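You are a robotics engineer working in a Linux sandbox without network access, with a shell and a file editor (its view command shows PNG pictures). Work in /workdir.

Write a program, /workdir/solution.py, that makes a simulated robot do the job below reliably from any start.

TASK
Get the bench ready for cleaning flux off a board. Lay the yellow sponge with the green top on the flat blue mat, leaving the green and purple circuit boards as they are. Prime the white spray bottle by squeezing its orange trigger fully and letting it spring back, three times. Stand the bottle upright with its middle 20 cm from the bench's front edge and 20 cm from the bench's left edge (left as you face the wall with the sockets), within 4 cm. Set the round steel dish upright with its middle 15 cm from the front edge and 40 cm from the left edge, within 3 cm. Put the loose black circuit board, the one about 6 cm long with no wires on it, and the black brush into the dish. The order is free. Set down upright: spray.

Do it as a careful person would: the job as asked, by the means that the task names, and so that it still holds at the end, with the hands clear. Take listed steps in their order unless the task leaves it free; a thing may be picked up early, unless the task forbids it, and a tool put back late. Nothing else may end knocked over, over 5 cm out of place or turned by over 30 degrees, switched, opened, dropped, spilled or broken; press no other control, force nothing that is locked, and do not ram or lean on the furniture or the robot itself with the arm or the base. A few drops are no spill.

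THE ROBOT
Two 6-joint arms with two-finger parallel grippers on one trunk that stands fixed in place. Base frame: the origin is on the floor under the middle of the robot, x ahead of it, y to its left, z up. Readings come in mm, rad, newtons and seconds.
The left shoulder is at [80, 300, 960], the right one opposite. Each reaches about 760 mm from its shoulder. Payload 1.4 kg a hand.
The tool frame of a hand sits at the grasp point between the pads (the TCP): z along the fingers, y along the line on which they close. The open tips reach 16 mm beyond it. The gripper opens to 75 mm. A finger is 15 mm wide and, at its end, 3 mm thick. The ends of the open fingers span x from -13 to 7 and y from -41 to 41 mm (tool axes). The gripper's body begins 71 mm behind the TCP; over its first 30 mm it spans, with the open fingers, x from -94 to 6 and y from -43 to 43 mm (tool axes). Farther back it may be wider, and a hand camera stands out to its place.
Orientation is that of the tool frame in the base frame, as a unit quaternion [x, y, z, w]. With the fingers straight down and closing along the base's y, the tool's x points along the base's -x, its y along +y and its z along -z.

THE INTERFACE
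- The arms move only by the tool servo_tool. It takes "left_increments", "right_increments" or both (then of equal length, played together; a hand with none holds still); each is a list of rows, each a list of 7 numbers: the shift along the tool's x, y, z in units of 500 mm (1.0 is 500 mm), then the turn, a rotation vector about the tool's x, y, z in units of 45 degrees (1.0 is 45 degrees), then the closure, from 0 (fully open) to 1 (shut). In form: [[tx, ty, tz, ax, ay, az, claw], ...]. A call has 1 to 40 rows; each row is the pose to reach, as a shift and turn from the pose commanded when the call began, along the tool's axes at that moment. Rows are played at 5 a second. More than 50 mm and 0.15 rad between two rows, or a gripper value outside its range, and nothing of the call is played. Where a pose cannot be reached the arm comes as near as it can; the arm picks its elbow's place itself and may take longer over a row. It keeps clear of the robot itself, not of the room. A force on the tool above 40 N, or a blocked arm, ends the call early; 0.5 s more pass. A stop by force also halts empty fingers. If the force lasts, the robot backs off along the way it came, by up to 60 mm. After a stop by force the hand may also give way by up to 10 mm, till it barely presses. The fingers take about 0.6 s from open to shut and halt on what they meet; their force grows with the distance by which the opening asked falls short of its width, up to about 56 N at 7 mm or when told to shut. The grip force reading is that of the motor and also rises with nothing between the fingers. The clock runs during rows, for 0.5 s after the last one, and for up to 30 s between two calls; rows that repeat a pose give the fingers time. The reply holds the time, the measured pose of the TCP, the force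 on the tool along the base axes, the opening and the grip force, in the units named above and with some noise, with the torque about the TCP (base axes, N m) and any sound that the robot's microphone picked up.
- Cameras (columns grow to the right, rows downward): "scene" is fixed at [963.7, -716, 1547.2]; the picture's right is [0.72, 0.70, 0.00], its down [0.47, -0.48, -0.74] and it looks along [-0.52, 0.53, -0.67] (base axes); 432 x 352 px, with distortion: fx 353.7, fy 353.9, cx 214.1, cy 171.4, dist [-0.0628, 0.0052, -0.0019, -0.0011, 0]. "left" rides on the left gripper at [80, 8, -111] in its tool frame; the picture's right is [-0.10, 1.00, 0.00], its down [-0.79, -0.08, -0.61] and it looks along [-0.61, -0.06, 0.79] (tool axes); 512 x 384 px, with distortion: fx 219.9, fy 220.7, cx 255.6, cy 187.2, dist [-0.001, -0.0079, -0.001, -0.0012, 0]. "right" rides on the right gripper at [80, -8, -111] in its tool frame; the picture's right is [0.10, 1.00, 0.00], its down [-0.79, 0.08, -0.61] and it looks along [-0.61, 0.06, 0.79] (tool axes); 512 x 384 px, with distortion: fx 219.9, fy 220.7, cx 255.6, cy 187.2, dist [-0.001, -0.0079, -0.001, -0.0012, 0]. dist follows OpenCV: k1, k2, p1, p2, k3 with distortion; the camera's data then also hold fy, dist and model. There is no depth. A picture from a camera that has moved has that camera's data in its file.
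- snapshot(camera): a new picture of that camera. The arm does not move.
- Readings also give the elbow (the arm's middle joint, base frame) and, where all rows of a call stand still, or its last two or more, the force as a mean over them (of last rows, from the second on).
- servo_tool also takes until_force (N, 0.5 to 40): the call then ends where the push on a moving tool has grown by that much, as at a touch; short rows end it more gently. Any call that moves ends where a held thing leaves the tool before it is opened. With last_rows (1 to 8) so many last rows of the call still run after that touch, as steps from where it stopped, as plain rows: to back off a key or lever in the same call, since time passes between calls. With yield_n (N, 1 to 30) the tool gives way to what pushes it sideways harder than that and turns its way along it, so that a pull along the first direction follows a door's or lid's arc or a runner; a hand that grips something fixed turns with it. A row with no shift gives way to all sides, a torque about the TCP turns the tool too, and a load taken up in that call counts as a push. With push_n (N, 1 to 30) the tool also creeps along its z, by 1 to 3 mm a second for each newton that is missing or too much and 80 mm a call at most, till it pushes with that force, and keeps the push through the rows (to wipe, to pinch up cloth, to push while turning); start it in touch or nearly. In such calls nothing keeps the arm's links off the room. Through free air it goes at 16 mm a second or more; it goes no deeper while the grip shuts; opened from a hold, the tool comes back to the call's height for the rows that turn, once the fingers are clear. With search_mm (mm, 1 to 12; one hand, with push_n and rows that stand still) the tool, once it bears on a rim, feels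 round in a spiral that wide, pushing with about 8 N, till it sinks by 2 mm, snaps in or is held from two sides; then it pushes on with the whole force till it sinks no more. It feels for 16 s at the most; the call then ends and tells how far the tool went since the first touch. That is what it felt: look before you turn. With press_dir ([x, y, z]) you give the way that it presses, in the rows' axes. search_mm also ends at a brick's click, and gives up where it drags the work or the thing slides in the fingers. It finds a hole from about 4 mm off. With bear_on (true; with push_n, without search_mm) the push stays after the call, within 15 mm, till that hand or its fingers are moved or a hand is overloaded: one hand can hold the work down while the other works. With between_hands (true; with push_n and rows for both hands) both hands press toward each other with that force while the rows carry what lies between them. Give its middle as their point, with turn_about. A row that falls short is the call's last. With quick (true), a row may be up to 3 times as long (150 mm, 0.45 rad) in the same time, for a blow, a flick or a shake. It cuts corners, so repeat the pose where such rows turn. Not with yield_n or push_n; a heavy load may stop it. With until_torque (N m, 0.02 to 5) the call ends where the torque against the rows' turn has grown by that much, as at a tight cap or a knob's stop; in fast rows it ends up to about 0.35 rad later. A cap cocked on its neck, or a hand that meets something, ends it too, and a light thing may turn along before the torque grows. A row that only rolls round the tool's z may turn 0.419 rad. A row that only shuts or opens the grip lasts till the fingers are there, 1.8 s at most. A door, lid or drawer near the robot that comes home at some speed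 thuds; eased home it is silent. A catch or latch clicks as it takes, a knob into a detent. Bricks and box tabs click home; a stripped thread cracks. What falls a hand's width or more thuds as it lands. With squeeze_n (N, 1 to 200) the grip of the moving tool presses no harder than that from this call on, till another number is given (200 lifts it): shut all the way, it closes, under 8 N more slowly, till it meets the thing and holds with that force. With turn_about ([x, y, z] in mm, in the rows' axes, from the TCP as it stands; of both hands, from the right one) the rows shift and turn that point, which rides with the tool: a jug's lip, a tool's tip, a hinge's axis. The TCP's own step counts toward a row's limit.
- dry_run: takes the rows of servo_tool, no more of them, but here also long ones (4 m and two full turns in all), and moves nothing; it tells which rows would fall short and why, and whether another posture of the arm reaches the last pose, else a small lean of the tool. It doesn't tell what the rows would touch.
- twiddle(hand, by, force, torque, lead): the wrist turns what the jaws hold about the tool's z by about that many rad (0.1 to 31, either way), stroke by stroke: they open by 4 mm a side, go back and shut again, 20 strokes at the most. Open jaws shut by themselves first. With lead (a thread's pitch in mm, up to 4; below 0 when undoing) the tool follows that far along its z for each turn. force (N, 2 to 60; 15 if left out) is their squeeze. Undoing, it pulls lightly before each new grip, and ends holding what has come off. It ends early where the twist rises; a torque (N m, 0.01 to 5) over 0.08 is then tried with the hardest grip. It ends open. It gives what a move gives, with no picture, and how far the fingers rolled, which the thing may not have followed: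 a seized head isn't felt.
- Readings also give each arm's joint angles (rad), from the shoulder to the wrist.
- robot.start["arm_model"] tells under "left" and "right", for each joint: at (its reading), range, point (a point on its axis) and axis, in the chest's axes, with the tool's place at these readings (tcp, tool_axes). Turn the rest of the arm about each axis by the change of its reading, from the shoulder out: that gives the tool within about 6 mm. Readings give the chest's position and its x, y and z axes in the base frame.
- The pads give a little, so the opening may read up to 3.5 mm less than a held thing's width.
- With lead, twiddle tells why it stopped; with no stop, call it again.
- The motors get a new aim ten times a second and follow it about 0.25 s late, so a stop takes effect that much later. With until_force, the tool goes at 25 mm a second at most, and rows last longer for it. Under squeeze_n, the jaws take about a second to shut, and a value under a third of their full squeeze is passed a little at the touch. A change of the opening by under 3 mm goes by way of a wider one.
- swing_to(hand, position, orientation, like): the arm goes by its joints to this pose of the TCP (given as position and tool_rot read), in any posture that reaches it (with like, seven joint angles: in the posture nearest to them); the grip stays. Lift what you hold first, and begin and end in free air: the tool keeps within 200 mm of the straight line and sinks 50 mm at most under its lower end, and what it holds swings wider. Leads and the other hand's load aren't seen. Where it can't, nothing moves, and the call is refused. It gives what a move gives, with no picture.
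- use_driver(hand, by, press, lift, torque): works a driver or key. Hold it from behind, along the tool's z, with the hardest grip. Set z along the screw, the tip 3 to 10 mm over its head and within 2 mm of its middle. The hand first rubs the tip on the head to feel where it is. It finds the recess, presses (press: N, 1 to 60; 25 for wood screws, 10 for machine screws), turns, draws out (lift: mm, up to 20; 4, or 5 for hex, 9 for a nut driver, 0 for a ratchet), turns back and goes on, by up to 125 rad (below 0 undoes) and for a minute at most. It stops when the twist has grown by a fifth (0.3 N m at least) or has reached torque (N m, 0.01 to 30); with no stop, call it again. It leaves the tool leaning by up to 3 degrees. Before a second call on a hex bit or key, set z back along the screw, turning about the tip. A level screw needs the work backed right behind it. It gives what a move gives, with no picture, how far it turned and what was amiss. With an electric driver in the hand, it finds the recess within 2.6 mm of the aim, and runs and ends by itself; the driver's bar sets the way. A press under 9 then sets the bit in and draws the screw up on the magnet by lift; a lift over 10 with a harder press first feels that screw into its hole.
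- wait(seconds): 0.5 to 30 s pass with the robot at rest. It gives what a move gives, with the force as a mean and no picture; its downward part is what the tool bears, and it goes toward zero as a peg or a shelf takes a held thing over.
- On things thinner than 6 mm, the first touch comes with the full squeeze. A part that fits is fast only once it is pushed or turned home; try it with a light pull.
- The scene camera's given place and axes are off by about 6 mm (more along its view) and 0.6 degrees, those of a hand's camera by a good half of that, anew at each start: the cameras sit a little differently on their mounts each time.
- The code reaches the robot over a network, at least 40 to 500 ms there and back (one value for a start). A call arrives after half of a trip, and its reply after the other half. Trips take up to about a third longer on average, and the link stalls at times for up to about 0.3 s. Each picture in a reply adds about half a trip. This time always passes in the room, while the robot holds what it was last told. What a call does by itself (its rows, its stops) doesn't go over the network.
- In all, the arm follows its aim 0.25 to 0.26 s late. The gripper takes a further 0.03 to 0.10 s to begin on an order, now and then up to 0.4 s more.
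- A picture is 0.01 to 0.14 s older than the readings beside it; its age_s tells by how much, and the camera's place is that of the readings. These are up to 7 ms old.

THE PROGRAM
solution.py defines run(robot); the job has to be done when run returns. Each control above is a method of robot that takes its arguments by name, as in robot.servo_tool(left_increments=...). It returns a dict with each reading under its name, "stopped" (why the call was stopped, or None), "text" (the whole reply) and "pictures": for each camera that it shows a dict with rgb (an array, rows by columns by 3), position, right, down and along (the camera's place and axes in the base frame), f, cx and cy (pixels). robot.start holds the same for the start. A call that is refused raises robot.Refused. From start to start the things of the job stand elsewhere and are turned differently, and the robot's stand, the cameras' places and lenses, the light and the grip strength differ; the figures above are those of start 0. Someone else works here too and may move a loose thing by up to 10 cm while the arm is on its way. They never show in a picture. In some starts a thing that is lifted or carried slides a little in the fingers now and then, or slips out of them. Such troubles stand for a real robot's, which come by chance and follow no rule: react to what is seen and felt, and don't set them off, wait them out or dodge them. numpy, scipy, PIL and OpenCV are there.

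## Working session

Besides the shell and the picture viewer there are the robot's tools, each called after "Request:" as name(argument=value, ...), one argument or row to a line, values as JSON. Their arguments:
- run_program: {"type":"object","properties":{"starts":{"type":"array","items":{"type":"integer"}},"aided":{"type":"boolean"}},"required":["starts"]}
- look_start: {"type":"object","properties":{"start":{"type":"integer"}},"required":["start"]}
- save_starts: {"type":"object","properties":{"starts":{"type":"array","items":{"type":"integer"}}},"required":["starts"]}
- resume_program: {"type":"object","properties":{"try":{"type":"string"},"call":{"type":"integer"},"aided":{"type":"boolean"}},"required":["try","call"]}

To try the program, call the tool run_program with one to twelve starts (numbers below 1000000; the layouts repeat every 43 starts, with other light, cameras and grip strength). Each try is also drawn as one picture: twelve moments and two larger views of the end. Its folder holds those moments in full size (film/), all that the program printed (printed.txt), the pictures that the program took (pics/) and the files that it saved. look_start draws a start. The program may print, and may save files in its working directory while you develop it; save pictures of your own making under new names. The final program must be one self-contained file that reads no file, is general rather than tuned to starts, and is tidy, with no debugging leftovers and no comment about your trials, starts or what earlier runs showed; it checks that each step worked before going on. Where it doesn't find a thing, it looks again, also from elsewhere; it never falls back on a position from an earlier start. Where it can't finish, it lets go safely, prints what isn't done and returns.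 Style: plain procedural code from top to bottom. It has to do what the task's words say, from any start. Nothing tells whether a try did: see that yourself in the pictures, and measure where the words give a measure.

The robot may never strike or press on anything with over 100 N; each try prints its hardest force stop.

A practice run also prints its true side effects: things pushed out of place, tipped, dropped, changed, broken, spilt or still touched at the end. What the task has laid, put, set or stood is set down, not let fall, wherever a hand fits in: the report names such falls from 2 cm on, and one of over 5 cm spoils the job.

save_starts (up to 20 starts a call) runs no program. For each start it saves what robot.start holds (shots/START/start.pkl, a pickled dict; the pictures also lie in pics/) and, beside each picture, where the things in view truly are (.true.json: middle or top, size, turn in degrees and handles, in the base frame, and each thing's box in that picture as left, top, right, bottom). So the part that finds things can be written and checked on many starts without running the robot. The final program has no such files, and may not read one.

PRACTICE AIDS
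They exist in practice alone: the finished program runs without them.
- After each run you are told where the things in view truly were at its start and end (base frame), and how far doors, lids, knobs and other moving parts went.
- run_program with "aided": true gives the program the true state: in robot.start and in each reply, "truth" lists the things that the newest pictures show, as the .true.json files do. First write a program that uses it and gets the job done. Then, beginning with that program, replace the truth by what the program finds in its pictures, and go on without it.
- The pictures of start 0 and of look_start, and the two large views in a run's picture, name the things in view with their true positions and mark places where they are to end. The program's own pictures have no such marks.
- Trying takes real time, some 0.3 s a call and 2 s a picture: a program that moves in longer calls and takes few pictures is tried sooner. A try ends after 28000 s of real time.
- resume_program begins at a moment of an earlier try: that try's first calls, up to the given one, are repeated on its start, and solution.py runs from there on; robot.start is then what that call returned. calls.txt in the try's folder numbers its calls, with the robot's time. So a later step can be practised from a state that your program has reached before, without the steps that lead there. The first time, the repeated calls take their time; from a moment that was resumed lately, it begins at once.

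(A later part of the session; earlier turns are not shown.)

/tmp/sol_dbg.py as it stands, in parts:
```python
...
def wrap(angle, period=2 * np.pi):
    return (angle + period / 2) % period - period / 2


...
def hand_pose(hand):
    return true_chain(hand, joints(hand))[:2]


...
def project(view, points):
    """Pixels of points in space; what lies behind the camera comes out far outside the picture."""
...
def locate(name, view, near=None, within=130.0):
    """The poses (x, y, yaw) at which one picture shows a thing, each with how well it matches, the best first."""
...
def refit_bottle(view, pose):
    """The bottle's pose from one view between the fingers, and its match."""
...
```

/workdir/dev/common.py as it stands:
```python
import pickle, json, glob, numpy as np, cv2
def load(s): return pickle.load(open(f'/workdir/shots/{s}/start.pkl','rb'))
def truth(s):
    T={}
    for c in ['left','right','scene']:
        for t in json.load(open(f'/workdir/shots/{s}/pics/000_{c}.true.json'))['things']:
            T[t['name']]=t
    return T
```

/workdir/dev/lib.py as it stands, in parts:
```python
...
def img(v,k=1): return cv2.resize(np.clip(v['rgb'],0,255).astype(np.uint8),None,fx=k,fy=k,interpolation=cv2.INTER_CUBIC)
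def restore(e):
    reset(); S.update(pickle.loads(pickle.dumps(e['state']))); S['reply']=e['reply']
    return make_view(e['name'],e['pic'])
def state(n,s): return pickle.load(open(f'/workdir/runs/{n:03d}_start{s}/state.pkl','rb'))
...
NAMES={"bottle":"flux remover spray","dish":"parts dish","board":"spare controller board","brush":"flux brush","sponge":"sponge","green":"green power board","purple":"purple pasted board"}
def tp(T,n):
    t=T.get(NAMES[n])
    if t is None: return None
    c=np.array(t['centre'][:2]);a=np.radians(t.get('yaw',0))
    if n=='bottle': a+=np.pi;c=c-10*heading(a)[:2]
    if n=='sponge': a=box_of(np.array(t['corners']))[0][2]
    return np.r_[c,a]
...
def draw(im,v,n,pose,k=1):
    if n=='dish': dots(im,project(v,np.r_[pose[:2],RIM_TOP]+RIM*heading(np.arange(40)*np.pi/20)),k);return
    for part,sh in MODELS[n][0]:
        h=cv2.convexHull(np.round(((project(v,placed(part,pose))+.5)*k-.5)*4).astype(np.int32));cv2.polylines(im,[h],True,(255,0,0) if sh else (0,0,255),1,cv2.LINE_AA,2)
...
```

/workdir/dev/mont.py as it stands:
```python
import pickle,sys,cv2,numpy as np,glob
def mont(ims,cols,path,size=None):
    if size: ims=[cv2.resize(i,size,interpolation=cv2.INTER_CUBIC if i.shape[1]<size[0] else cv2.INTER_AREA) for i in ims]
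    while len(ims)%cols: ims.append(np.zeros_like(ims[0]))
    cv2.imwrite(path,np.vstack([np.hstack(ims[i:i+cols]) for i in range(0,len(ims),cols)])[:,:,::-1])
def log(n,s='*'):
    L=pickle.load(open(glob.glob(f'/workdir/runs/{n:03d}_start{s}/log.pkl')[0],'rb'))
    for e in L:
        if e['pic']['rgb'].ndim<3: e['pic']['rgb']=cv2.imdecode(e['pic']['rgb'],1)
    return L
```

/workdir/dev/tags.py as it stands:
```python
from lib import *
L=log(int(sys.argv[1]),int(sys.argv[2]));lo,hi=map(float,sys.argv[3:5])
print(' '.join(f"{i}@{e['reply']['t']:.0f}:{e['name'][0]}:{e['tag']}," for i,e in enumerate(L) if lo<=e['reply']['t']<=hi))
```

```bash
cd /workdir/dev; grep -n -A6 'move board' ../runs/016_start28/trace.txt | cut -c1-140; ls -la ../runs/016_start28/log.pkl; python3 tags.py 16 28 0 2000 | tr ',' '\n' | grep board; grep -h 'hover b' ../runs/01[67]_*/trace.txt | awk '{printf "%s%s", $0, (NR%2?" | ":"\n")}' | cut -c1-120
```

```text
65:378 move board right [ 572.5 -267.6    0.5] [495.5 -68.9   0.5] 0.43 0.40 29 58.00
66-388 hover board [ -1.7 -81.3   0. ]
67-391 opened [0.4 0.3 0.3] [-6.1  0.  -0.5]
68-398 check bottle [1. 7.] z912 t0 | dish [-1.  2.] z821 t0 | board [2. 1.] z806 t0 | brush [1. 3.] z805 t7 | sponge [5. 1.] z820 tNone
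69:398 move board right [ 570.7 -348.9    0.5] [460.2 -18.1   0.7] 1.42 0.70 52 58.00
70-409 hover board [-0.5 -2.  -0. ]
71-413 hover board [-2.1  5.2 -0.3]
72-423 grip True 0.20 32.30 [0.2 0.6 0.2]
73-424 opened [0.4 0.1 0.5] [-1.8 -1.5 -0.1]
74-433 check bottle [1. 6.] z912 t0 | dish [-1.  2.] z821 t0 | board [5. 9.] z806 t0 | brush [1. 4.] z805 t7 | sponge [5. 1.] z820 tNone
75-433 confirm board
76:440 move board right [ 585.8 -380.6   -0.3] [495.5 -68.6   0.5] 0.85 0.70 29 58.00
77-451 hover board [ 1.9 -2.9 -0. ]
78-456 hover board [ 0.9  0.5 -0. ]
79-464 grip True 28.20 26.40 [ 5.  -0.8  2.7]
80-465   lifted [ 1.4 -0.7 -0.2] [ 0.1  0.1 -1.4]
81-468   seg [-0.4 -3.2 -0.9] 28.20 [ 560. -299.  838.] board [ 556. -300.  823.] y-7.0 t1
82-470   seg [ 1.9 -0.8 -0.2] 28.20 [ 536. -211.  839.] board [ 533. -212.  823.] y7.0 t1
-rw-r--r-- 1 agent agent 16300633 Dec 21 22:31 ../runs/016_start28/log.pkl
 46@388:r:hover 0.6 board
 48@409:r:hover 0.6 board
 49@413:r:hover 0 board
 52@451:r:hover 0.6 board
 53@456:r:hover 0 board
 54@475:r:held board
 55@486:r:left board
482 hover board [-3.6 -3.5 -0. ] | 490 hover board [-1.1 -2.8 -0. ]
576 hover brush [ 2.9 -2.1  0. ] | 585 hover brush [0.5 1.2 0. ]
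375 hover board [-4.1 -2.3 -0. ] | 382 hover board [-0.7  1.5 -0. ]
525 hover board [-3.4 -1.9 -0.1] | 532 hover board [-0.5  2.2  0. ]
611 hover brush [ 3.4  4.2 -0. ] | 618 hover brush [-0.5 -1.6  0. ]
424 hover board [-2.1 -5.  -0.1] | 429 hover board [-0.8 -2.6 -0. ]
484 hover brush [5.  3.2 0. ] | 492 hover brush [ 0.7 -0.5  0. ]
388 hover board [ -1.7 -81.3   0. ] | 409 hover board [-0.5 -2.  -0. ]
413 hover board [-2.1  5.2 -0.3] | 451 hover board [ 1.9 -2.9 -0. ]
456 hover board [ 0.9  0.5 -0. ] | 504 hover brush [ 2.  -6.1  0. ]
509 hover brush [-1.2 -0.9 -0. ] | 542 hover board [ 0.5 -4.6 -0. ]
550 hover board [-0.3 -1.4 -0. ] | 614 hover brush [ 3.8 -0.4 -0. ]
619 hover brush [-0.1 -3.3  0. ] | 396 hover board [-2.4  1.1  0. ]
404 hover board [ 1.3 -1.4  0. ] | 459 hover brush [ 1.6 -1.7 -0. ]
465 hover brush [-0.4 -0.   0. ] | 474 hover board [-1.7  0.5  0. ]
481 hover board [ 0.5 -0.7  0. ] | 539 hover brush [ 1.  -3.3  0. ]
547 hover brush [-0.2  0.2  0. ] | 429 hover board [-3.8 -5.5 -0.1]
434 hover board [ 1.1 -1.  -0. ] | 488 hover brush [ 3.3 -2.6  0. ]
497 hover brush [-0.2 -0.1 -0. ] | 416 hover board [-1.3  5.7 -0. ]
422 hover board [-0.7 -1.7 -0. ] | 482 hover brush [ 1.4 -2.6  0. ]
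486 hover brush [-0.9 -0.2  0. ] | 423 hover board [ 1.5 -2.4 -0. ]
431 hover board [-0.2 -1.5 -0. ] | 498 hover brush [ 4.5  2.8 -0. ]
506 hover brush [ 0.2  0.7 -0. ] | 556 hover brush [-3.7 -9.9 -0.4]
566 hover brush [-5.3  6.6  0. ] | 414 hover board [-1.3 -1.6  0. ]
418 hover board [-1.2 -2.1 -0. ] | 465 hover brush [ 4.  -4.5  0. ]
473 hover brush [-0.6 -1.6 -0. ] | 462 hover board [-1.7 -1.3  0. ]
469 hover board [ 2.  -1.4  0. ] | 521 hover brush [ 2.6 -5.5  0. ]
530 hover brush [0.2 0.5 0. ] | 377 hover board [ 0.6 -3.6 -0. ]
383 hover board [ 0.8 -1.6  0. ] | 422 hover brush [ 6.2 -4.6  0. ]
430 hover brush [ 0.1 -0.1  0. ] | 
```

```bash
cd /workdir/dev; python3 - <<'E'
from lib import *
L=log(16,28);ims=[]
for i in (48,49,52,53):
    e=L[i];v=restore(e);T={t['name']:t for t in e['truth']}
    f=locate('board',v,S['things']['board'],130)
    print(i,tp(T,'board'),[(p.round(2),round(float(s),2)) for p,s in f])
    k=3;im=img(v,k);draw(im,v,'board',f[0][0],k);c=project(v,np.r_[f[0][0][:2],BENCH+10]);x,y=(c*k).astype(int);ims.append(im[max(y-150,0):max(y-150,0)+300,x-150:x+150])
cv2.imwrite('a.png',np.hstack(ims)[...,::-1])
E
grep -n 'hover brush' ../runs/01[67]_*/trace.txt | grep -E '556|566'
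```

```text
48 [ 569.   -350.      0.51] [(array([ 570.23, -350.88,    0.49]), 0.98), (array([ 570.29, -351.75,    0.57]), 0.95), (array([ 570.07, -352.08,    3.71]), 0.95), (array([ 569.92, -348.51,    0.41]), 0.94), (array([ 570.24, -349.2 ,    0.45]), 0.89)]
49 [ 569.   -350.      0.51] [(array([ 568.16, -345.7 ,    0.17]), 0.94), (array([ 565.61, -343.1 ,   -0.04]), 0.94), (array([ 569.44, -350.2 ,    0.46]), 0.88), (array([ 560.42, -338.68,    2.87]), 0.86), (array([ 560.04, -338.58,   -0.24]), 0.86)]
52 [ 587.   -380.     -0.33] [(array([ 587.76, -383.49,    2.82]), 0.99), (array([ 587.51, -384.06,    2.86]), 0.98), (array([ 586.74, -383.93,    2.85]), 0.98), (array([ 589.8 , -384.46,    2.82]), 0.97), (array([ 586.78, -383.95,    2.87]), 0.96), (array([ 586.71, -383.89,    2.87]), 0.96)]
53 [ 587.   -380.     -0.33] [(array([ 588.69, -382.98,    2.81]), 0.99), (array([ 588.79, -383.04,   -0.33]), 0.99), (array([ 588.18, -383.31,    2.85]), 0.98), (array([ 588.78, -383.41,    2.85]), 0.98), (array([ 591.68, -383.91,    2.82]), 0.97), (array([ 588.36, -383.31,    2.86]), 0.97), (array([ 587.35, -383.01,    2.86]), 0.96)]
../runs/017_start13/trace.txt:94:556 hover brush [-3.7 -9.9 -0.4]
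../runs/017_start13/trace.txt:95:566 hover brush [-5.3  6.6  0. ]
```

View /workdir/dev/a.png

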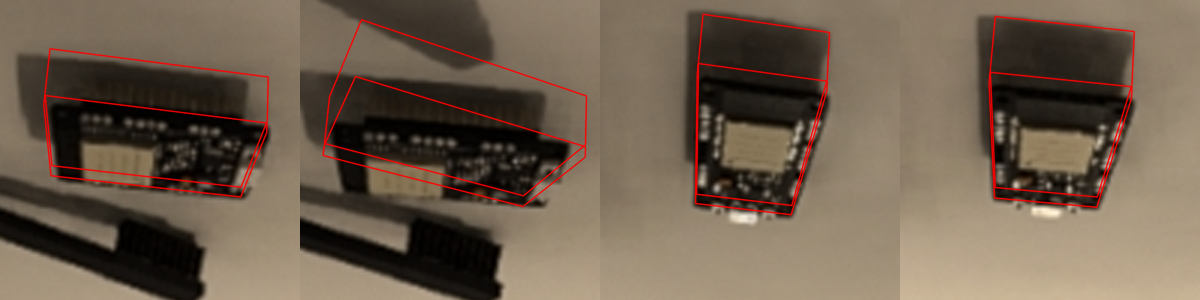

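```bash
cd /workdir/dev; sed -n 92,104p ../runs/017_start13/trace.txt | cut -c1-150; python3 tags.py 17 13 500 700; python3 - <<'E'
from lib import *
L=log(17,13);ims=[]
for i,e in enumerate(L):
  if 'hover' in str(e['tag']) and 'brush' in e['tag']:
    v=restore(e);T={t['name']:t for t in e['truth']}
    f=locate('brush',v,S['things']['brush'],130)
    print(i,tp(T,'brush'),S['things']['brush'],[(p.round(2),round(float(s),2)) for p,s in f])
    k=1;im=img(v,k);draw(im,v,'brush',f[0][0],k);ims.append(im)
cv2.imwrite('a.png',np.hstack(ims)[...,::-1])
E
```

```text
543 in dish board 0.8786193
543 move brush right [ 617.2 -407.2    4.2] [539.6   2.8   3.8] 2.48 0.80 9 58.00
556 hover brush [-3.7 -9.9 -0.4]
566 hover brush [-5.3  6.6  0. ]
576 grip True 4.80 36.00 [-0.4  2.  -1. ]
578   lifted [ 0.5  0.5 -0.9] [-0.3  0.1 -2. ]
581   seg [-0.1  0.  -1.3] 4.80 [ 581. -281.  837.] brush [ 591. -273.  824.] y-148.0 t90
583   seg [-1.1  1.1 -2.3] 4.80 [ 559. -148.  850.] brush [ 569. -140.  838.] y-144.0 t90
586   seg [-0.1  0.4 -2.6] 4.80 [538. -17. 874.] dish [537.   8. 821.] y-92.0 t0 board [554. -15. 820.] y30.0 t0 brush [549.  -9. 861.] y-141.0 t90
587   seg [ 0.4 -0.6 -1. ] 4.80 [536.  -1. 875.] dish [537.   8. 821.] y-92.0 t0 board [554. -15. 820.] y30.0 t0 brush [546.   7. 862.] y-140.0 t90
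587 carried True 4.80 [ 0.4 -0.6 -1. ]
587 dish [2.4 2.7 0. ]
591 above [1.  0.1 1.6] [-0.1 -0.5  2. ]
61@506:r:hover 0 brush, 62@531:s:review, 63@543:l:inside, 64@556:r:hover 0.6 brush, 65@566:r:hover 0 brush, 66@587:r:held brush, 67@599:r:left brush, 68@606:s:review, 69@617:l:inside, 70@625:s:final,
60 [ 610.   -403.     -2.01] [ 612.55 -410.82    4.28] [(array([ 617.02, -407.98,    4.26]), 0.87), (array([ 617.38, -407.39,    4.26]), 0.87), (array([ 617.05, -407.66,    4.25]), 0.87), (array([ 616.99, -408.74,    4.24]), 0.87), (array([ 618.1 , -406.97,    4.26]), 0.81), (array([ 618.32, -407.08,    4.25]), 0.81), (array([ 618.  , -406.66,    4.25]), 0.8), (array([ 600.89, -413.19,    4.2 ]), 0.73), (array([ 616.64, -408.47,    4.25]), 0.71), (array([ 611.75, -409.78,    4.23]), 0.7), (array([ 613.02, -410.13,    4.24]), 0.7), (array([ 617.25, -406.62,    4.28]), 0.68), (array([ 615.04, -409.65,    4.26]), 0.65)]
61 [ 610.   -403.     -2.01] [ 617.02 -407.98    4.26] [(array([ 617.22, -407.25,    4.24]), 0.88), (array([ 616.61, -407.6 ,    4.24]), 0.88), (array([ 616.92, -407.73,    4.24]), 0.88), (array([ 616.35, -407.52,    4.25]), 0.87), (array([ 617.79, -406.12,    4.25]), 0.86), (array([ 618.21, -405.87,    4.27]), 0.86), (array([ 617.13, -408.2 ,    4.23]), 0.85), (array([ 597.3 , -409.68,    4.3 ]), 0.75), (array([ 616.37, -409.36,    4.29]), 0.74), (array([ 596.92, -416.08,    4.17]), 0.74), (array([ 597.18, -415.6 ,    4.17]), 0.72), (array([ 596.16, -416.88,    4.16]), 0.72), (array([ 607.13, -409.87,    4.21]), 0.71), (array([ 616.37, -407.47,    4.26]), 0.7), (array([ 617.  , -406.64,    4.28]), 0.7), (array([ 612.55, -408.96,    4.23]), 0.69), (array([ 617.42, -406.21,    4.28]), 0.67)]
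64 [ 617.   -407.     -2.51] [ 617.22 -407.25    4.24] [(array([ 613.55, -417.18,    3.85]), 0.88), (array([ 613.94, -416.43,    3.85]), 0.87), (array([ 612.92, -417.43,    3.85]), 0.87), (array([ 614.55, -416.5 ,    3.85]), 0.87), (array([ 613.22, -416.55,    3.87]), 0.87), (array([ 608.97, -420.45,    3.84]), 0.86), (array([ 617.11, -414.09,    3.85]), 0.86), (array([ 613.82, -416.23,    3.85]), 0.85), (array([ 616.81, -414.38,    3.84]), 0.84), (array([ 609.65, -418.15,    3.89]), 0.77), (array([ 609.7 , -418.37,    3.88]), 0.77)]
65 [ 617.   -407.     -2.51] [ 613.55 -417.18    3.85] [(array([ 608.21, -410.54,    3.89]), 0.82), (array([ 608.45, -411.16,    3.83]), 0.82), (array([ 608.09, -412.58,    3.86]), 0.81), (array([ 607.47, -406.42,    3.99]), 0.78), (array([ 606.49, -413.12,    3.81]), 0.73), (array([ 590.61, -427.42,    3.9 ]), 0.73), (array([ 606.13, -413.5 ,    3.81]), 0.72), (array([ 611.81, -409.12,    0.7 ]), 0.71), (array([ 624.75, -451.57,    3.1 ]), 0.64)]
```

View /workdir/dev/a.png

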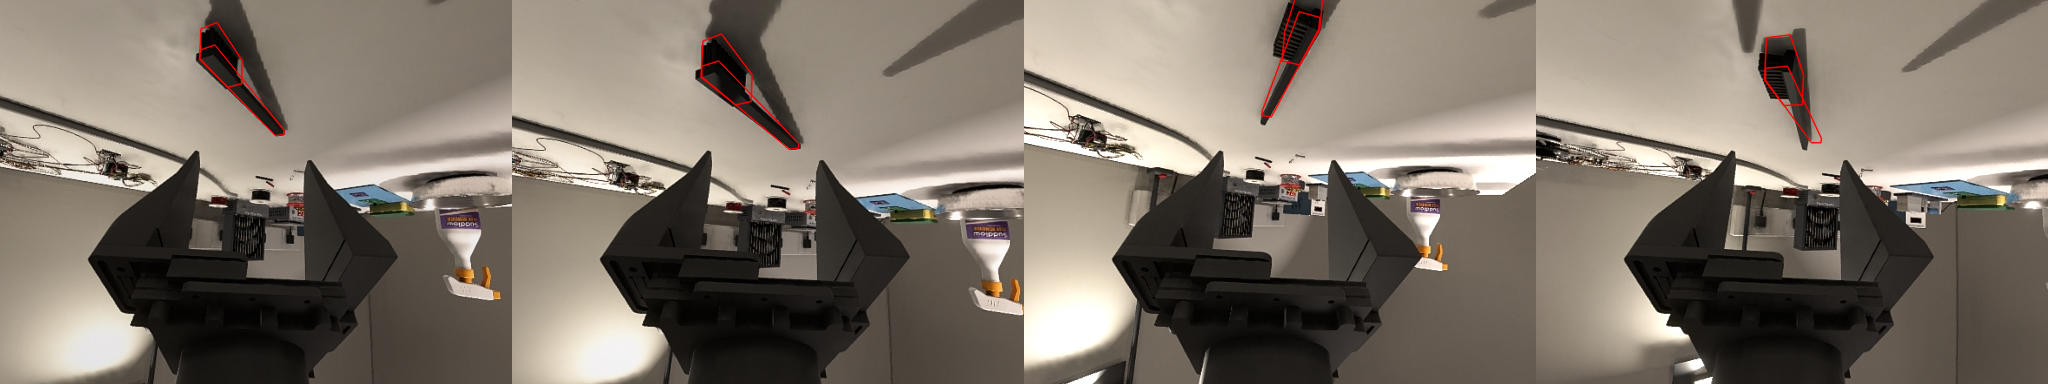

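```bash
cd /workdir/dev; sed -n 82,92p ../runs/017_start13/trace.txt | cut -c1-170; sed -n 104,112p ../runs/017_start13/trace.txt | cut -c1-170; grep -h -A3 'move brush' ../runs/01[4-7]_*/trace.txt | grep -E 'move|grip' | cut -c1-100
```

```text
459 settled [-0.1 -0.3 -1. ] [-4.3 -1.9  0.5]
461 down [1.7 0.5 1.7] [-0.7  0.   2.6]
462 opened [1.7 0.9 1.5] [-2.  -0.4  2. ]
473 check bottle [ 5. -3.] z912 t0 | dish [ 3. -5.] z821 t0 | board unseen | board [ 3. -8.] z820 t0 | brush [ 3. -8.] z805 t7 | sponge [ 8. -7.] z820 tNone
486 in dish board 0.87323815
486 move brush right [ 612.6 -410.8    4.3] [540.1   3.3   3.8] 2.21 0.70 9 58.00
498 hover brush [ 4.5  2.8 -0. ]
506 hover brush [ 0.2  0.7 -0. ]
520 grip True 0.00 0.10 [ 5.8  1.5 12.3]
531 check bottle [ 5. -3.] z912 t0 | dish [ 3. -5.] z821 t0 | board unseen | board [13. -3.] z820 t0 | brush [ 0. -0.] z805 t85 | sponge [ 8. -7.] z820 tNone
543 in dish board 0.8786193
591 above [1.  0.1 1.6] [-0.1 -0.5  2. ]
591 settled [1.  0.1 1.6] [-0.1 -0.5  2. ]
593 down [ 6.1  3.4 11.2] [0.5 1.1 3.6]
594 opened [2.3 0.9 1.3] [-2.8 -1.7  1. ]
606 check bottle [ 5. -2.] z912 t0 | dish [ 3. -4.] z821 t0 | board unseen | board [14. -2.] z820 t0 | brush unseen | brush [  1. -10.] z838 t167 | sponge [ 8. -7.] z820 
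617 in dish brush 0.82
617 in dish board 0.89555746
625 final 3
642 move brush right [ 501.5 -404.9    1.5] [466.1  16.6   0.9] 0.50 0.40 9 58.00
686 grip True 9.00 35.60 [0.1 0.4 0.2]
438 move brush right [ 549.2 -426.1    3.2] [531.6 -48.6   4. ] 0.53 0.40 9 58.00
463 grip True 9.10 34.60 [1.8 1.1 3.3]
582 move brush right [ 452.  -420.2    2.7] [523.4 -27.9   3. ] 0.44 0.40 9 58.00
614 grip True 8.70 36.90 [-2.2  0.6 -2. ]
865 move brush right [ 560.3 -421.8    1.4] [482.    9.1   4. ] 2.78 0.55 9 58.00
902 grip True 8.70 35.70 [-1.  -0.1 -2.3]
428 move brush right [ 572.7 -421.7    1.3] [521.4  10.8   0.7] 2.06 0.55 9 58.00
463 grip True 9.20 31.80 [1.3 1.4 3.2]
610 move brush right [ 474.1 -410.2    1.5] [487.   12.5   0.7] 0.52 0.40 9 58.00
658 grip True 9.00 38.80 [-0.3  0.6 -2.5]
570 move brush right [ 474.3 -430.9    3.6] [479.8 -41.7   3.7] 0.21 0.20 9 58.00
595 grip True 9.20 32.50 [ 1.1 -0.5 -0.9]
597 move brush right [ 501.5 -405.     1.5] [479.4   9.2   0.2] 3.23 0.40 9 58.00
628 grip True 9.20 35.90 [ 0.4  0.4 -1.6]
473 move brush right [ 560.6 -421.3    1.4] [475.6  15.8   4. ] 4.62 0.55 9 58.00
504 grip True 9.20 33.70 [-0.6 -0.5 -3. ]
499 move brush right [ 555.9 -430.5   -0.3] [480.1 -42.5   0.5] 0.33 0.20 9 58.00
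520 grip True 9.00 36.00 [-1.4 -0.9 -0.6]
599 move brush right [ 474.2 -409.9    1.5] [482.4  13.3   0.9] 0.49 0.40 9 58.00
631 grip True 9.50 30.30 [-2.  2. -1.]
454 move brush right [ 520.6 -513.4    3.9] [525.4 -86.3   3.5] 0.62 0.55 9 58.00
476 grip True 9.10 36.20 [-0.7  0.8 -1.3]
534 move brush right [ 503.3 -323.     4.7] [435.  -87.3   3.8] 0.12 0.00 9 58.00
557 grip True 9.00 32.40 [-0.4 -0.6 -1.9]
482 move brush right [ 474.2 -430.8    3.6] [480.7 -43.    3.7] 0.21 0.20 9 58.00
508 grip True 9.10 31.20 [0.6 0.8 0.4]
469 move brush right [ 455.  -426.9    3.9] [478.2   9.6   4. ] 0.41 0.40 9 58.00
495 grip True 9.10 34.20 [-1.1  0.8 -2.5]
486 move brush right [ 612.6 -410.8    4.3] [540.1   3.3   3.8] 2.21 0.70 9 58.00
520 grip True 0.00 0.10 [ 5.8  1.5 12.3]
543 move brush right [ 617.2 -407.2    4.2] [539.6   2.8   3.8] 2.48 0.80 9 58.00
576 grip True 4.80 36.00 [-0.4  2.  -1. ]
460 move brush right [ 489.9 -399.6    0.3] [473.4 -84.6   0.3] 0.21 0.20 9 58.00
485 grip True 9.30 33.20 [ 2.1 -0.2 -0.7]
517 move brush right [ 561.1 -433.4    5.7] [520.3 -89.3   0.3] 0.55 0.40 9 58.00
540 grip True 9.00 34.20 [ 0.5 -0.6 -3.6]
416 move brush right [ 402.7 -462.7    0.6] [488.3 -30.7   0.7] 0.21 0.20 9 58.00
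441 grip True 8.90 31.80 [-0.9  0.1 -1.8]
```

```bash
cd /workdir/dev; awk '$1>495 && $1<525' ../runs/017_start13/joints.txt | cut -c1-220; awk '$1>564 && $1<580' ../runs/017_start13/joints.txt | cut -c1-220; head -5 ../runs/017_start13/trace.txt
```

```text
498.2 r n17 [-309,921,965,874,1032,-865] [400,1344,-860,-514,-535,-856] [392,1355,-884,-494,-543,-878] [-2,8,-16,18,3,-1] [1000,1000,-1000,-1000,-1000,-1000] [0,0,0,0,0,0] [-1.0,-1.3,-0.3]
503.0 r n4 [-289,958,996,782,1052,-818] [20,37,31,-92,20,47] [20,38,39,-101,12,46] [-2,9,-8,9,-5,-2] [1000,1000,1000,-1000,1000,1000] [0,0,0,0,0,0] [-0.8,-0.1,-2.7]
504.7 r n2 [-289,958,996,782,1052,-818] [0,0,0,0,0,0] [1,-5,14,-16,11,3] [-1,4,6,-7,6,1] [1000,-1000,1000,-1000,1000,1000] [1,-4,6,-7,4,1] [-0.6,-1.3,-3.8]
506.1 r n2 [-289,958,996,782,1052,-818] [0,0,0,0,0,0] [2,-2,-14,14,-6,2] [1,2,-8,7,0,3] [1000,-1000,-1000,1000,-1000,1000] [1,-7,4,-4,1,1] [0.4,0.6,1.1]
511.4 r n1 [-289,958,996,782,1052,-818] [0,0,0,0,0,0] [2,-7,5,-7,-1,0] [3,-5,-3,0,-1,3] [1000,-1000,-1000,1000,-1000,1000] [1,-7,4,-4,1,1] [1.6,1.6,3.9]
513.7 r n7 [-272,1016,1035,668,1067,-783] [17,58,38,-114,16,35] [12,54,52,-117,15,26] [-2,-9,10,-3,-1,-6] [1000,1000,1000,-1000,1000,1000] [1,-7,4,-4,1,1] [-0.9,-0.8,1.8]
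515.0 r n2 [-272,1016,1035,668,1067,-783] [0,0,0,0,0,0] [2,12,-10,3,0,9] [0,3,0,0,-1,3] [1000,1000,-1000,1000,1000,1000] [3,0,0,-3,1,6] [-0.5,0.5,-1.8]
516.7 r n2 [-272,1016,1035,668,1067,-783] [0,0,0,0,0,0] [1,-1,-2,6,4,-4] [1,2,-2,6,3,-1] [1000,-1000,-1000,1000,1000,-1000] [3,-1,0,-3,1,5] [-1.0,0.5,-1.3]
519.9 r n2 [-272,1016,1035,668,1067,-783] [0,0,0,0,0,0] [4,-18,-8,-9,-4,-1] [5,-16,-10,-3,-1,-2] [1000,-1000,-1000,1000,1000,-1000] [3,-1,0,-3,1,5] [5.8,1.5,12.3]
521.8 r n2 [-272,1016,1035,668,1067,-783] [0,0,0,0,0,0] [-2,0,5,3,4,0] [3,-16,-5,0,3,-2] [1000,-1000,-1000,1000,1000,-1000] [3,-1,0,-3,1,5] [3.6,0.3,10.2]
524.1 r n7 [-295,912,987,831,1057,-807] [-23,-104,-48,163,-10,-24] [-21,-89,-37,158,-5,-16] [5,-1,6,-5,8,6] [-1000,-1000,-1000,1000,-1000,-1000] [3,-1,0,-3,1,5] [0.1,1.9,-1.6]
565.5 r n2 [-313,816,1318,443,1062,-638] [0,0,0,0,0,0] [0,-4,15,-12,7,6] [1,-3,3,-5,4,3] [1000,-1000,1000,-1000,1000,1000] [0,0,-1,-1,0,0] [0.4,-0.2,0.8]
570.6 r n1 [-313,816,1318,443,1062,-638] [0,0,0,0,0,0] [0,0,4,-2,0,0] [1,-3,7,-7,4,3] [1000,-1000,1000,-1000,1000,1000] [0,0,-1,-1,0,0] [-0.3,0.0,-0.3]
572.9 r n7 [-295,889,1333,369,1044,-665] [18,73,16,-75,-17,-27] [17,72,14,-68,-22,-32] [0,-4,6,-1,0,-2] [1000,1000,1000,-1000,-1000,-1000] [0,0,-1,-1,0,0] [-1.0,0.5,0.3]
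576.2 r n2 [-295,889,1333,369,1044,-665] [0,0,0,0,0,0] [2,3,1,-5,-4,-3] [2,-1,7,-6,-4,-5] [1000,1000,1000,-1000,-1000,-1000] [0,0,-1,-1,0,0] [-0.4,2.0,-1.0]
577.9 r n4 [-295,857,1308,426,1045,-665] [0,-32,-26,57,0,0] [-2,-24,-43,72,0,0] [0,7,-11,9,-5,-5] [1000,-1000,-1000,1000,-946,-886] [0,0,-1,-1,0,0] [0.5,0.5,-0.9]
7 check bottle [ 4. -8.] z912 t0 | dish [ -2. -18.] z821 t0 | board [  2. -17.] z806 t0 | brush [ -1. -24.] z805 t7 | sponge [  3. -13.] z816 tNone
114 calibration left 496 0.38 1.24
114 calibration right 392 0.25 0.82
114 check bottle [ 7. -2.] z912 t0 | dish [ 2. -6.] z821 t0 | board [ 6. -3.] z806 t0 | brush [ 2. -8.] z805 t7 | sponge [ 4. -5.] z816 tNone
114 move sponge left [504.4 173.6   0.4] [711.  188.1   0.2] 4.55 0.80 64 29.00
```

```bash
cd /workdir; for s in 0 2 8 10 11 12 13 24; do echo -n "$s: "; grep -E ' (centre|trigger) ' runs/017_start$s/trace.txt | sed -E 's/^[0-9]+ //; s/centre //; s/ +/ /g; s/trigger ([0-9.]+) [0-9.]+ \[([0-9.]+)\].*/ T\2/; s/ 0\.[0-9]{4,}//' | tr '\n' ';' | cut -c1-600; echo; done
```

```text
0:  T20.;[-0.6 4.5 -1.9] 0.10 0.86;[-1.1 0.9 0.1] 0.02 0.86; T20.;[ 0.4 1.5 -1.8] 0.13 0.88;[-0. -1.2 -0.7] 0.08 0.89;[-0.4 -2.2 1. ] 0.05 0.88; T20.;[-0.7 3.6 0.2] 0.10 0.88;[ 0.1 -0.4 -1.2] 0.07 0.87;

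2:  T20.;[ 0.2 4.4 -2.7] 0.09 0.88;[-1.1 -1.7 -2.8] 0.08 0.89;[-0.3 -2.9 -1.6] 0.09 0.90;[-0.1 -1.2 -2. ] 0.10 0.90; T20.;[ 0.4 3.3 -2.3] 0.12 0.92;[-3.4 0.8 -2.2] 0.18 0.91;[ 6. 0.3 -0.3] 0.21 0.92;[-2. 0.3 2.3] 0.19 0.91; T20.;[4.2 4.9 3.7] 0.10 0.91;[-0.8 3.6 2.4] 0.11 0.90;[ 0.8 -0.1 -0.2] 0.11 0.93;[ 0.8 -0. -0.5] 0.11 0.92;

8:  T20.;[ 0.8 1.7 -2.5] 0.13 0.93;[-0.2 -0.1 -1.5] 0.10 0.94;[ 0.9 -2.1 -0.1] 0.07 0.94;[-2.1 -0.5 -1.5] 0.12 0.94; T20.;[ 2.1 2.6 -0.5] 0.10 0.95;[ 0. -0.2 0. ] 0.10 0.95;[-1. -2.3 -0.2] 0.05 0.95; T20.;[ 1. 1.6 -2.9] 0.14 0.95;[ 0.4 -1.3 -0.4] 0.05 0.95;

10:  T20.;[-0.8 -5. -1. ] 0.08 0.89;[ 0.3 -0.3 2.7] 0.00 0.89; T20.;[-0.2 -5.9 -0.4] 0.07 0.90;[-0.9 2. -2.3] 0.07 0.90;[0.6 3.1 0.8] 0.07 0.90;[1.1 2. 0.2] 0.06 0.90; T20.;[ 0.5 -5.6 -1.5] 0.10 0.90;[ 1.3 -1.2 -3.1] 0.17 0.92;[ 3.5 2.1 -2.8] 0.21 0.92;[ 2.7 -0.1 1.1] 0.21 0.92;

11:  T20.;[ 0.8 2.6 -0.9] 0.06 0.87;[-1.1 -2.2 0.2] 0.07 0.87;[ 0.6 -0.8 -2.6] 0.14 0.90;[ 0.4 -0.3 -1.9] 0.15 0.93; T20.;[-3.7 6.9 -3.2] 0.17 0.92;[-3.6 -1.4 -0.5] 0.15 0.92;[-1.8 0.9 -0.1] 0.14 0.93;[ 3.2 -1.2 -0. ] 0.16 0.92; T20.;[2.4 5.3 0.4] 0.14 0.93;[2.9 1. 0.7] 0.15 0.94;[0.7 1.3 1.1] 0.14 0.93;[0.7 1.3 0. ] 0.14 0.93;

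12:  T20.;[-1.1 3.8 -2. ] 0.10 0.94;[0.3 0.8 0.7] 0.01 0.92; T20.;[ 3. 6. -0.6] 0.08 0.91;[-2.4 -2.6 -3.5] 0.11 0.90;[-0.4 -2. -1.2] 0.10 0.91;[-0.1 -1.5 -1.9] 0.11 0.92; T20.;[ 1.4 4. -3.6] 0.14 0.93;[ 0.1 -1.8 0.1] 0.06 0.91;

13:  T20.;[-2.5 5.5 -0.8] 0.05 0.89;[-0.4 3.7 1. ] 0.01 0.89;[-0.7 0.9 1. ] 0.03 0.90; T20.;[0.6 5.5 0.8] 0.06 0.90;[-1.3 -3. 0.2] 0.06 0.87;[-1.8 -2.7 -0. ] 0.04 0.86;[-0.1 -0.2 -0.6] 0.08 0.86; T20.;[1.2 4.7 0. ] 0.05 0.87;[-0.5 5.1 1.3] 0.04 0.87;[-1.3 4.3 2.6] 0.01 0.88;[ 2.4 -2.1 0.6] 0.03 0.87;

24:  T20.;[-0.8 4.8 0. ] 0.07 0.94;[-1.2 1.2 3.9] 0.00 0.93; T20.;[0.4 3.8 1.1] 0.07 0.92;[ 0.4 -1.4 2.8] 0.02 0.91; T20.;[ 0.4 5. -0.3] 0.06 0.92;[ 0.3 -0.3 1.7] 0.01 0.90;
```

```bash
cd /workdir/dev; python3 - <<'E'
from lib import *
for s in (2,11,10,12):
    L=log(17,s);st=state(17,s)
    print(s)
    out=[]
    for i,e in enumerate(L):
        if e['tag']=='priming':
            v=restore(e);T={t['name']:t for t in e['truth']}
            t=tp(T,'bottle')
            if t is None: continue
            p,R=hand_pose(v['name']);f,sc=refit_bottle(v,S['things']['bottle'])
            hy=np.arctan2(R[1,2],R[0,2])
            out.append(f"{e['reply']['t']:.0f}: true {t[2]:.2f} fit-true {wrap(f[2]-t[2]):.2f} hand-true {wrap(hy-t[2]-np.pi/2,np.pi):.2f} tilt {T[NAMES['bottle']].get('tilt')}")
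    print(' | '.join(out))
E
```

```text
2
268: true 3.18 fit-true 0.03 hand-true -0.03 tilt 0 | 275: true 3.25 fit-true -0.01 hand-true -0.10 tilt 1 | 280: true 3.30 fit-true 0.02 hand-true -0.06 tilt 0 | 284: true 3.40 fit-true 0.01 hand-true -0.08 tilt 0 | 287: true 3.51 fit-true -0.00 hand-true -0.10 tilt 0 | 297: true 3.67 fit-true -0.04 hand-true -0.15 tilt 0 | 301: true 3.67 fit-true 0.02 hand-true -0.16 tilt 0 | 306: true 3.68 fit-true 0.03 hand-true -0.18 tilt 0 | 310: true 3.68 fit-true 0.01 hand-true -0.18 tilt 0 | 323: true 3.63 fit-true -0.03 hand-true -0.12 tilt 1 | 324: true 3.61 fit-true 0.01 hand-true -0.10 tilt 0 | 327: true 3.61 fit-true 0.00 hand-true -0.11 tilt 0 | 329: true 3.61 fit-true 0.01 hand-true -0.11 tilt 0
11
270: true 2.11 fit-true 0.02 hand-true -0.01 tilt 0 | 277: true 2.18 fit-true -0.01 hand-true -0.07 tilt 1 | 280: true 2.20 fit-true 0.04 hand-true -0.03 tilt 1 | 286: true 2.36 fit-true 0.03 hand-true -0.12 tilt 1 | 289: true 2.48 fit-true 0.05 hand-true -0.10 tilt 0 | 299: true 2.64 fit-true 0.06 hand-true -0.11 tilt 0 | 305: true 2.64 fit-true 0.04 hand-true -0.11 tilt 0 | 309: true 2.64 fit-true 0.03 hand-true -0.11 tilt 0 | 314: true 2.64 fit-true 0.04 hand-true -0.11 tilt 0 | 326: true 2.64 fit-true 0.04 hand-true -0.11 tilt 0 | 331: true 2.64 fit-true 0.04 hand-true -0.11 tilt 0 | 336: true 2.64 fit-true 0.02 hand-true -0.11 tilt 0 | 338: true 2.64 fit-true 0.03 hand-true -0.11 tilt 0
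10
334: true 3.37 fit-true 0.03 hand-true 0.00 tilt 1 | 340: true 3.28 fit-true 0.01 hand-true 0.09 tilt 1 | 344: true 3.28 fit-true 0.02 hand-true 0.02 tilt 2 | 351: true 3.18 fit-true 0.04 hand-true 0.11 tilt 1 | 356: true 3.12 fit-true 0.02 hand-true 0.09 tilt 0 | 359: true 3.07 fit-true 0.01 hand-true 0.07 tilt 1 | 362: true 3.02 fit-true 0.01 hand-true 0.06 tilt 2 | 369: true 2.98 fit-true -0.00 hand-true 0.09 tilt 1 | 374: true 2.90 fit-true 0.01 hand-true 0.18 tilt 0 | 379: true 2.90 fit-true -0.03 hand-true 0.18 tilt 0 | 384: true 2.90 fit-true -0.03 hand-true 0.18 tilt 0
12
286: true 1.36 fit-true 0.02 hand-true 0.00 tilt 0 | 292: true 1.45 fit-true 0.01 hand-true -0.09 tilt 1 | 295: true 1.47 fit-true -0.03 hand-true -0.02 tilt 2 | 301: true 1.55 fit-true -0.01 hand-true -0.09 tilt 2 | 307: true 1.61 fit-true 0.05 hand-true -0.06 tilt 0 | 312: true 1.75 fit-true 0.01 hand-true -0.09 tilt 0 | 316: true 1.83 fit-true 0.03 hand-true -0.07 tilt 0 | 326: true 2.02 fit-true -0.01 hand-true -0.15 tilt 0 | 330: true 2.08 fit-true -0.00 hand-true -0.06 tilt 0
```

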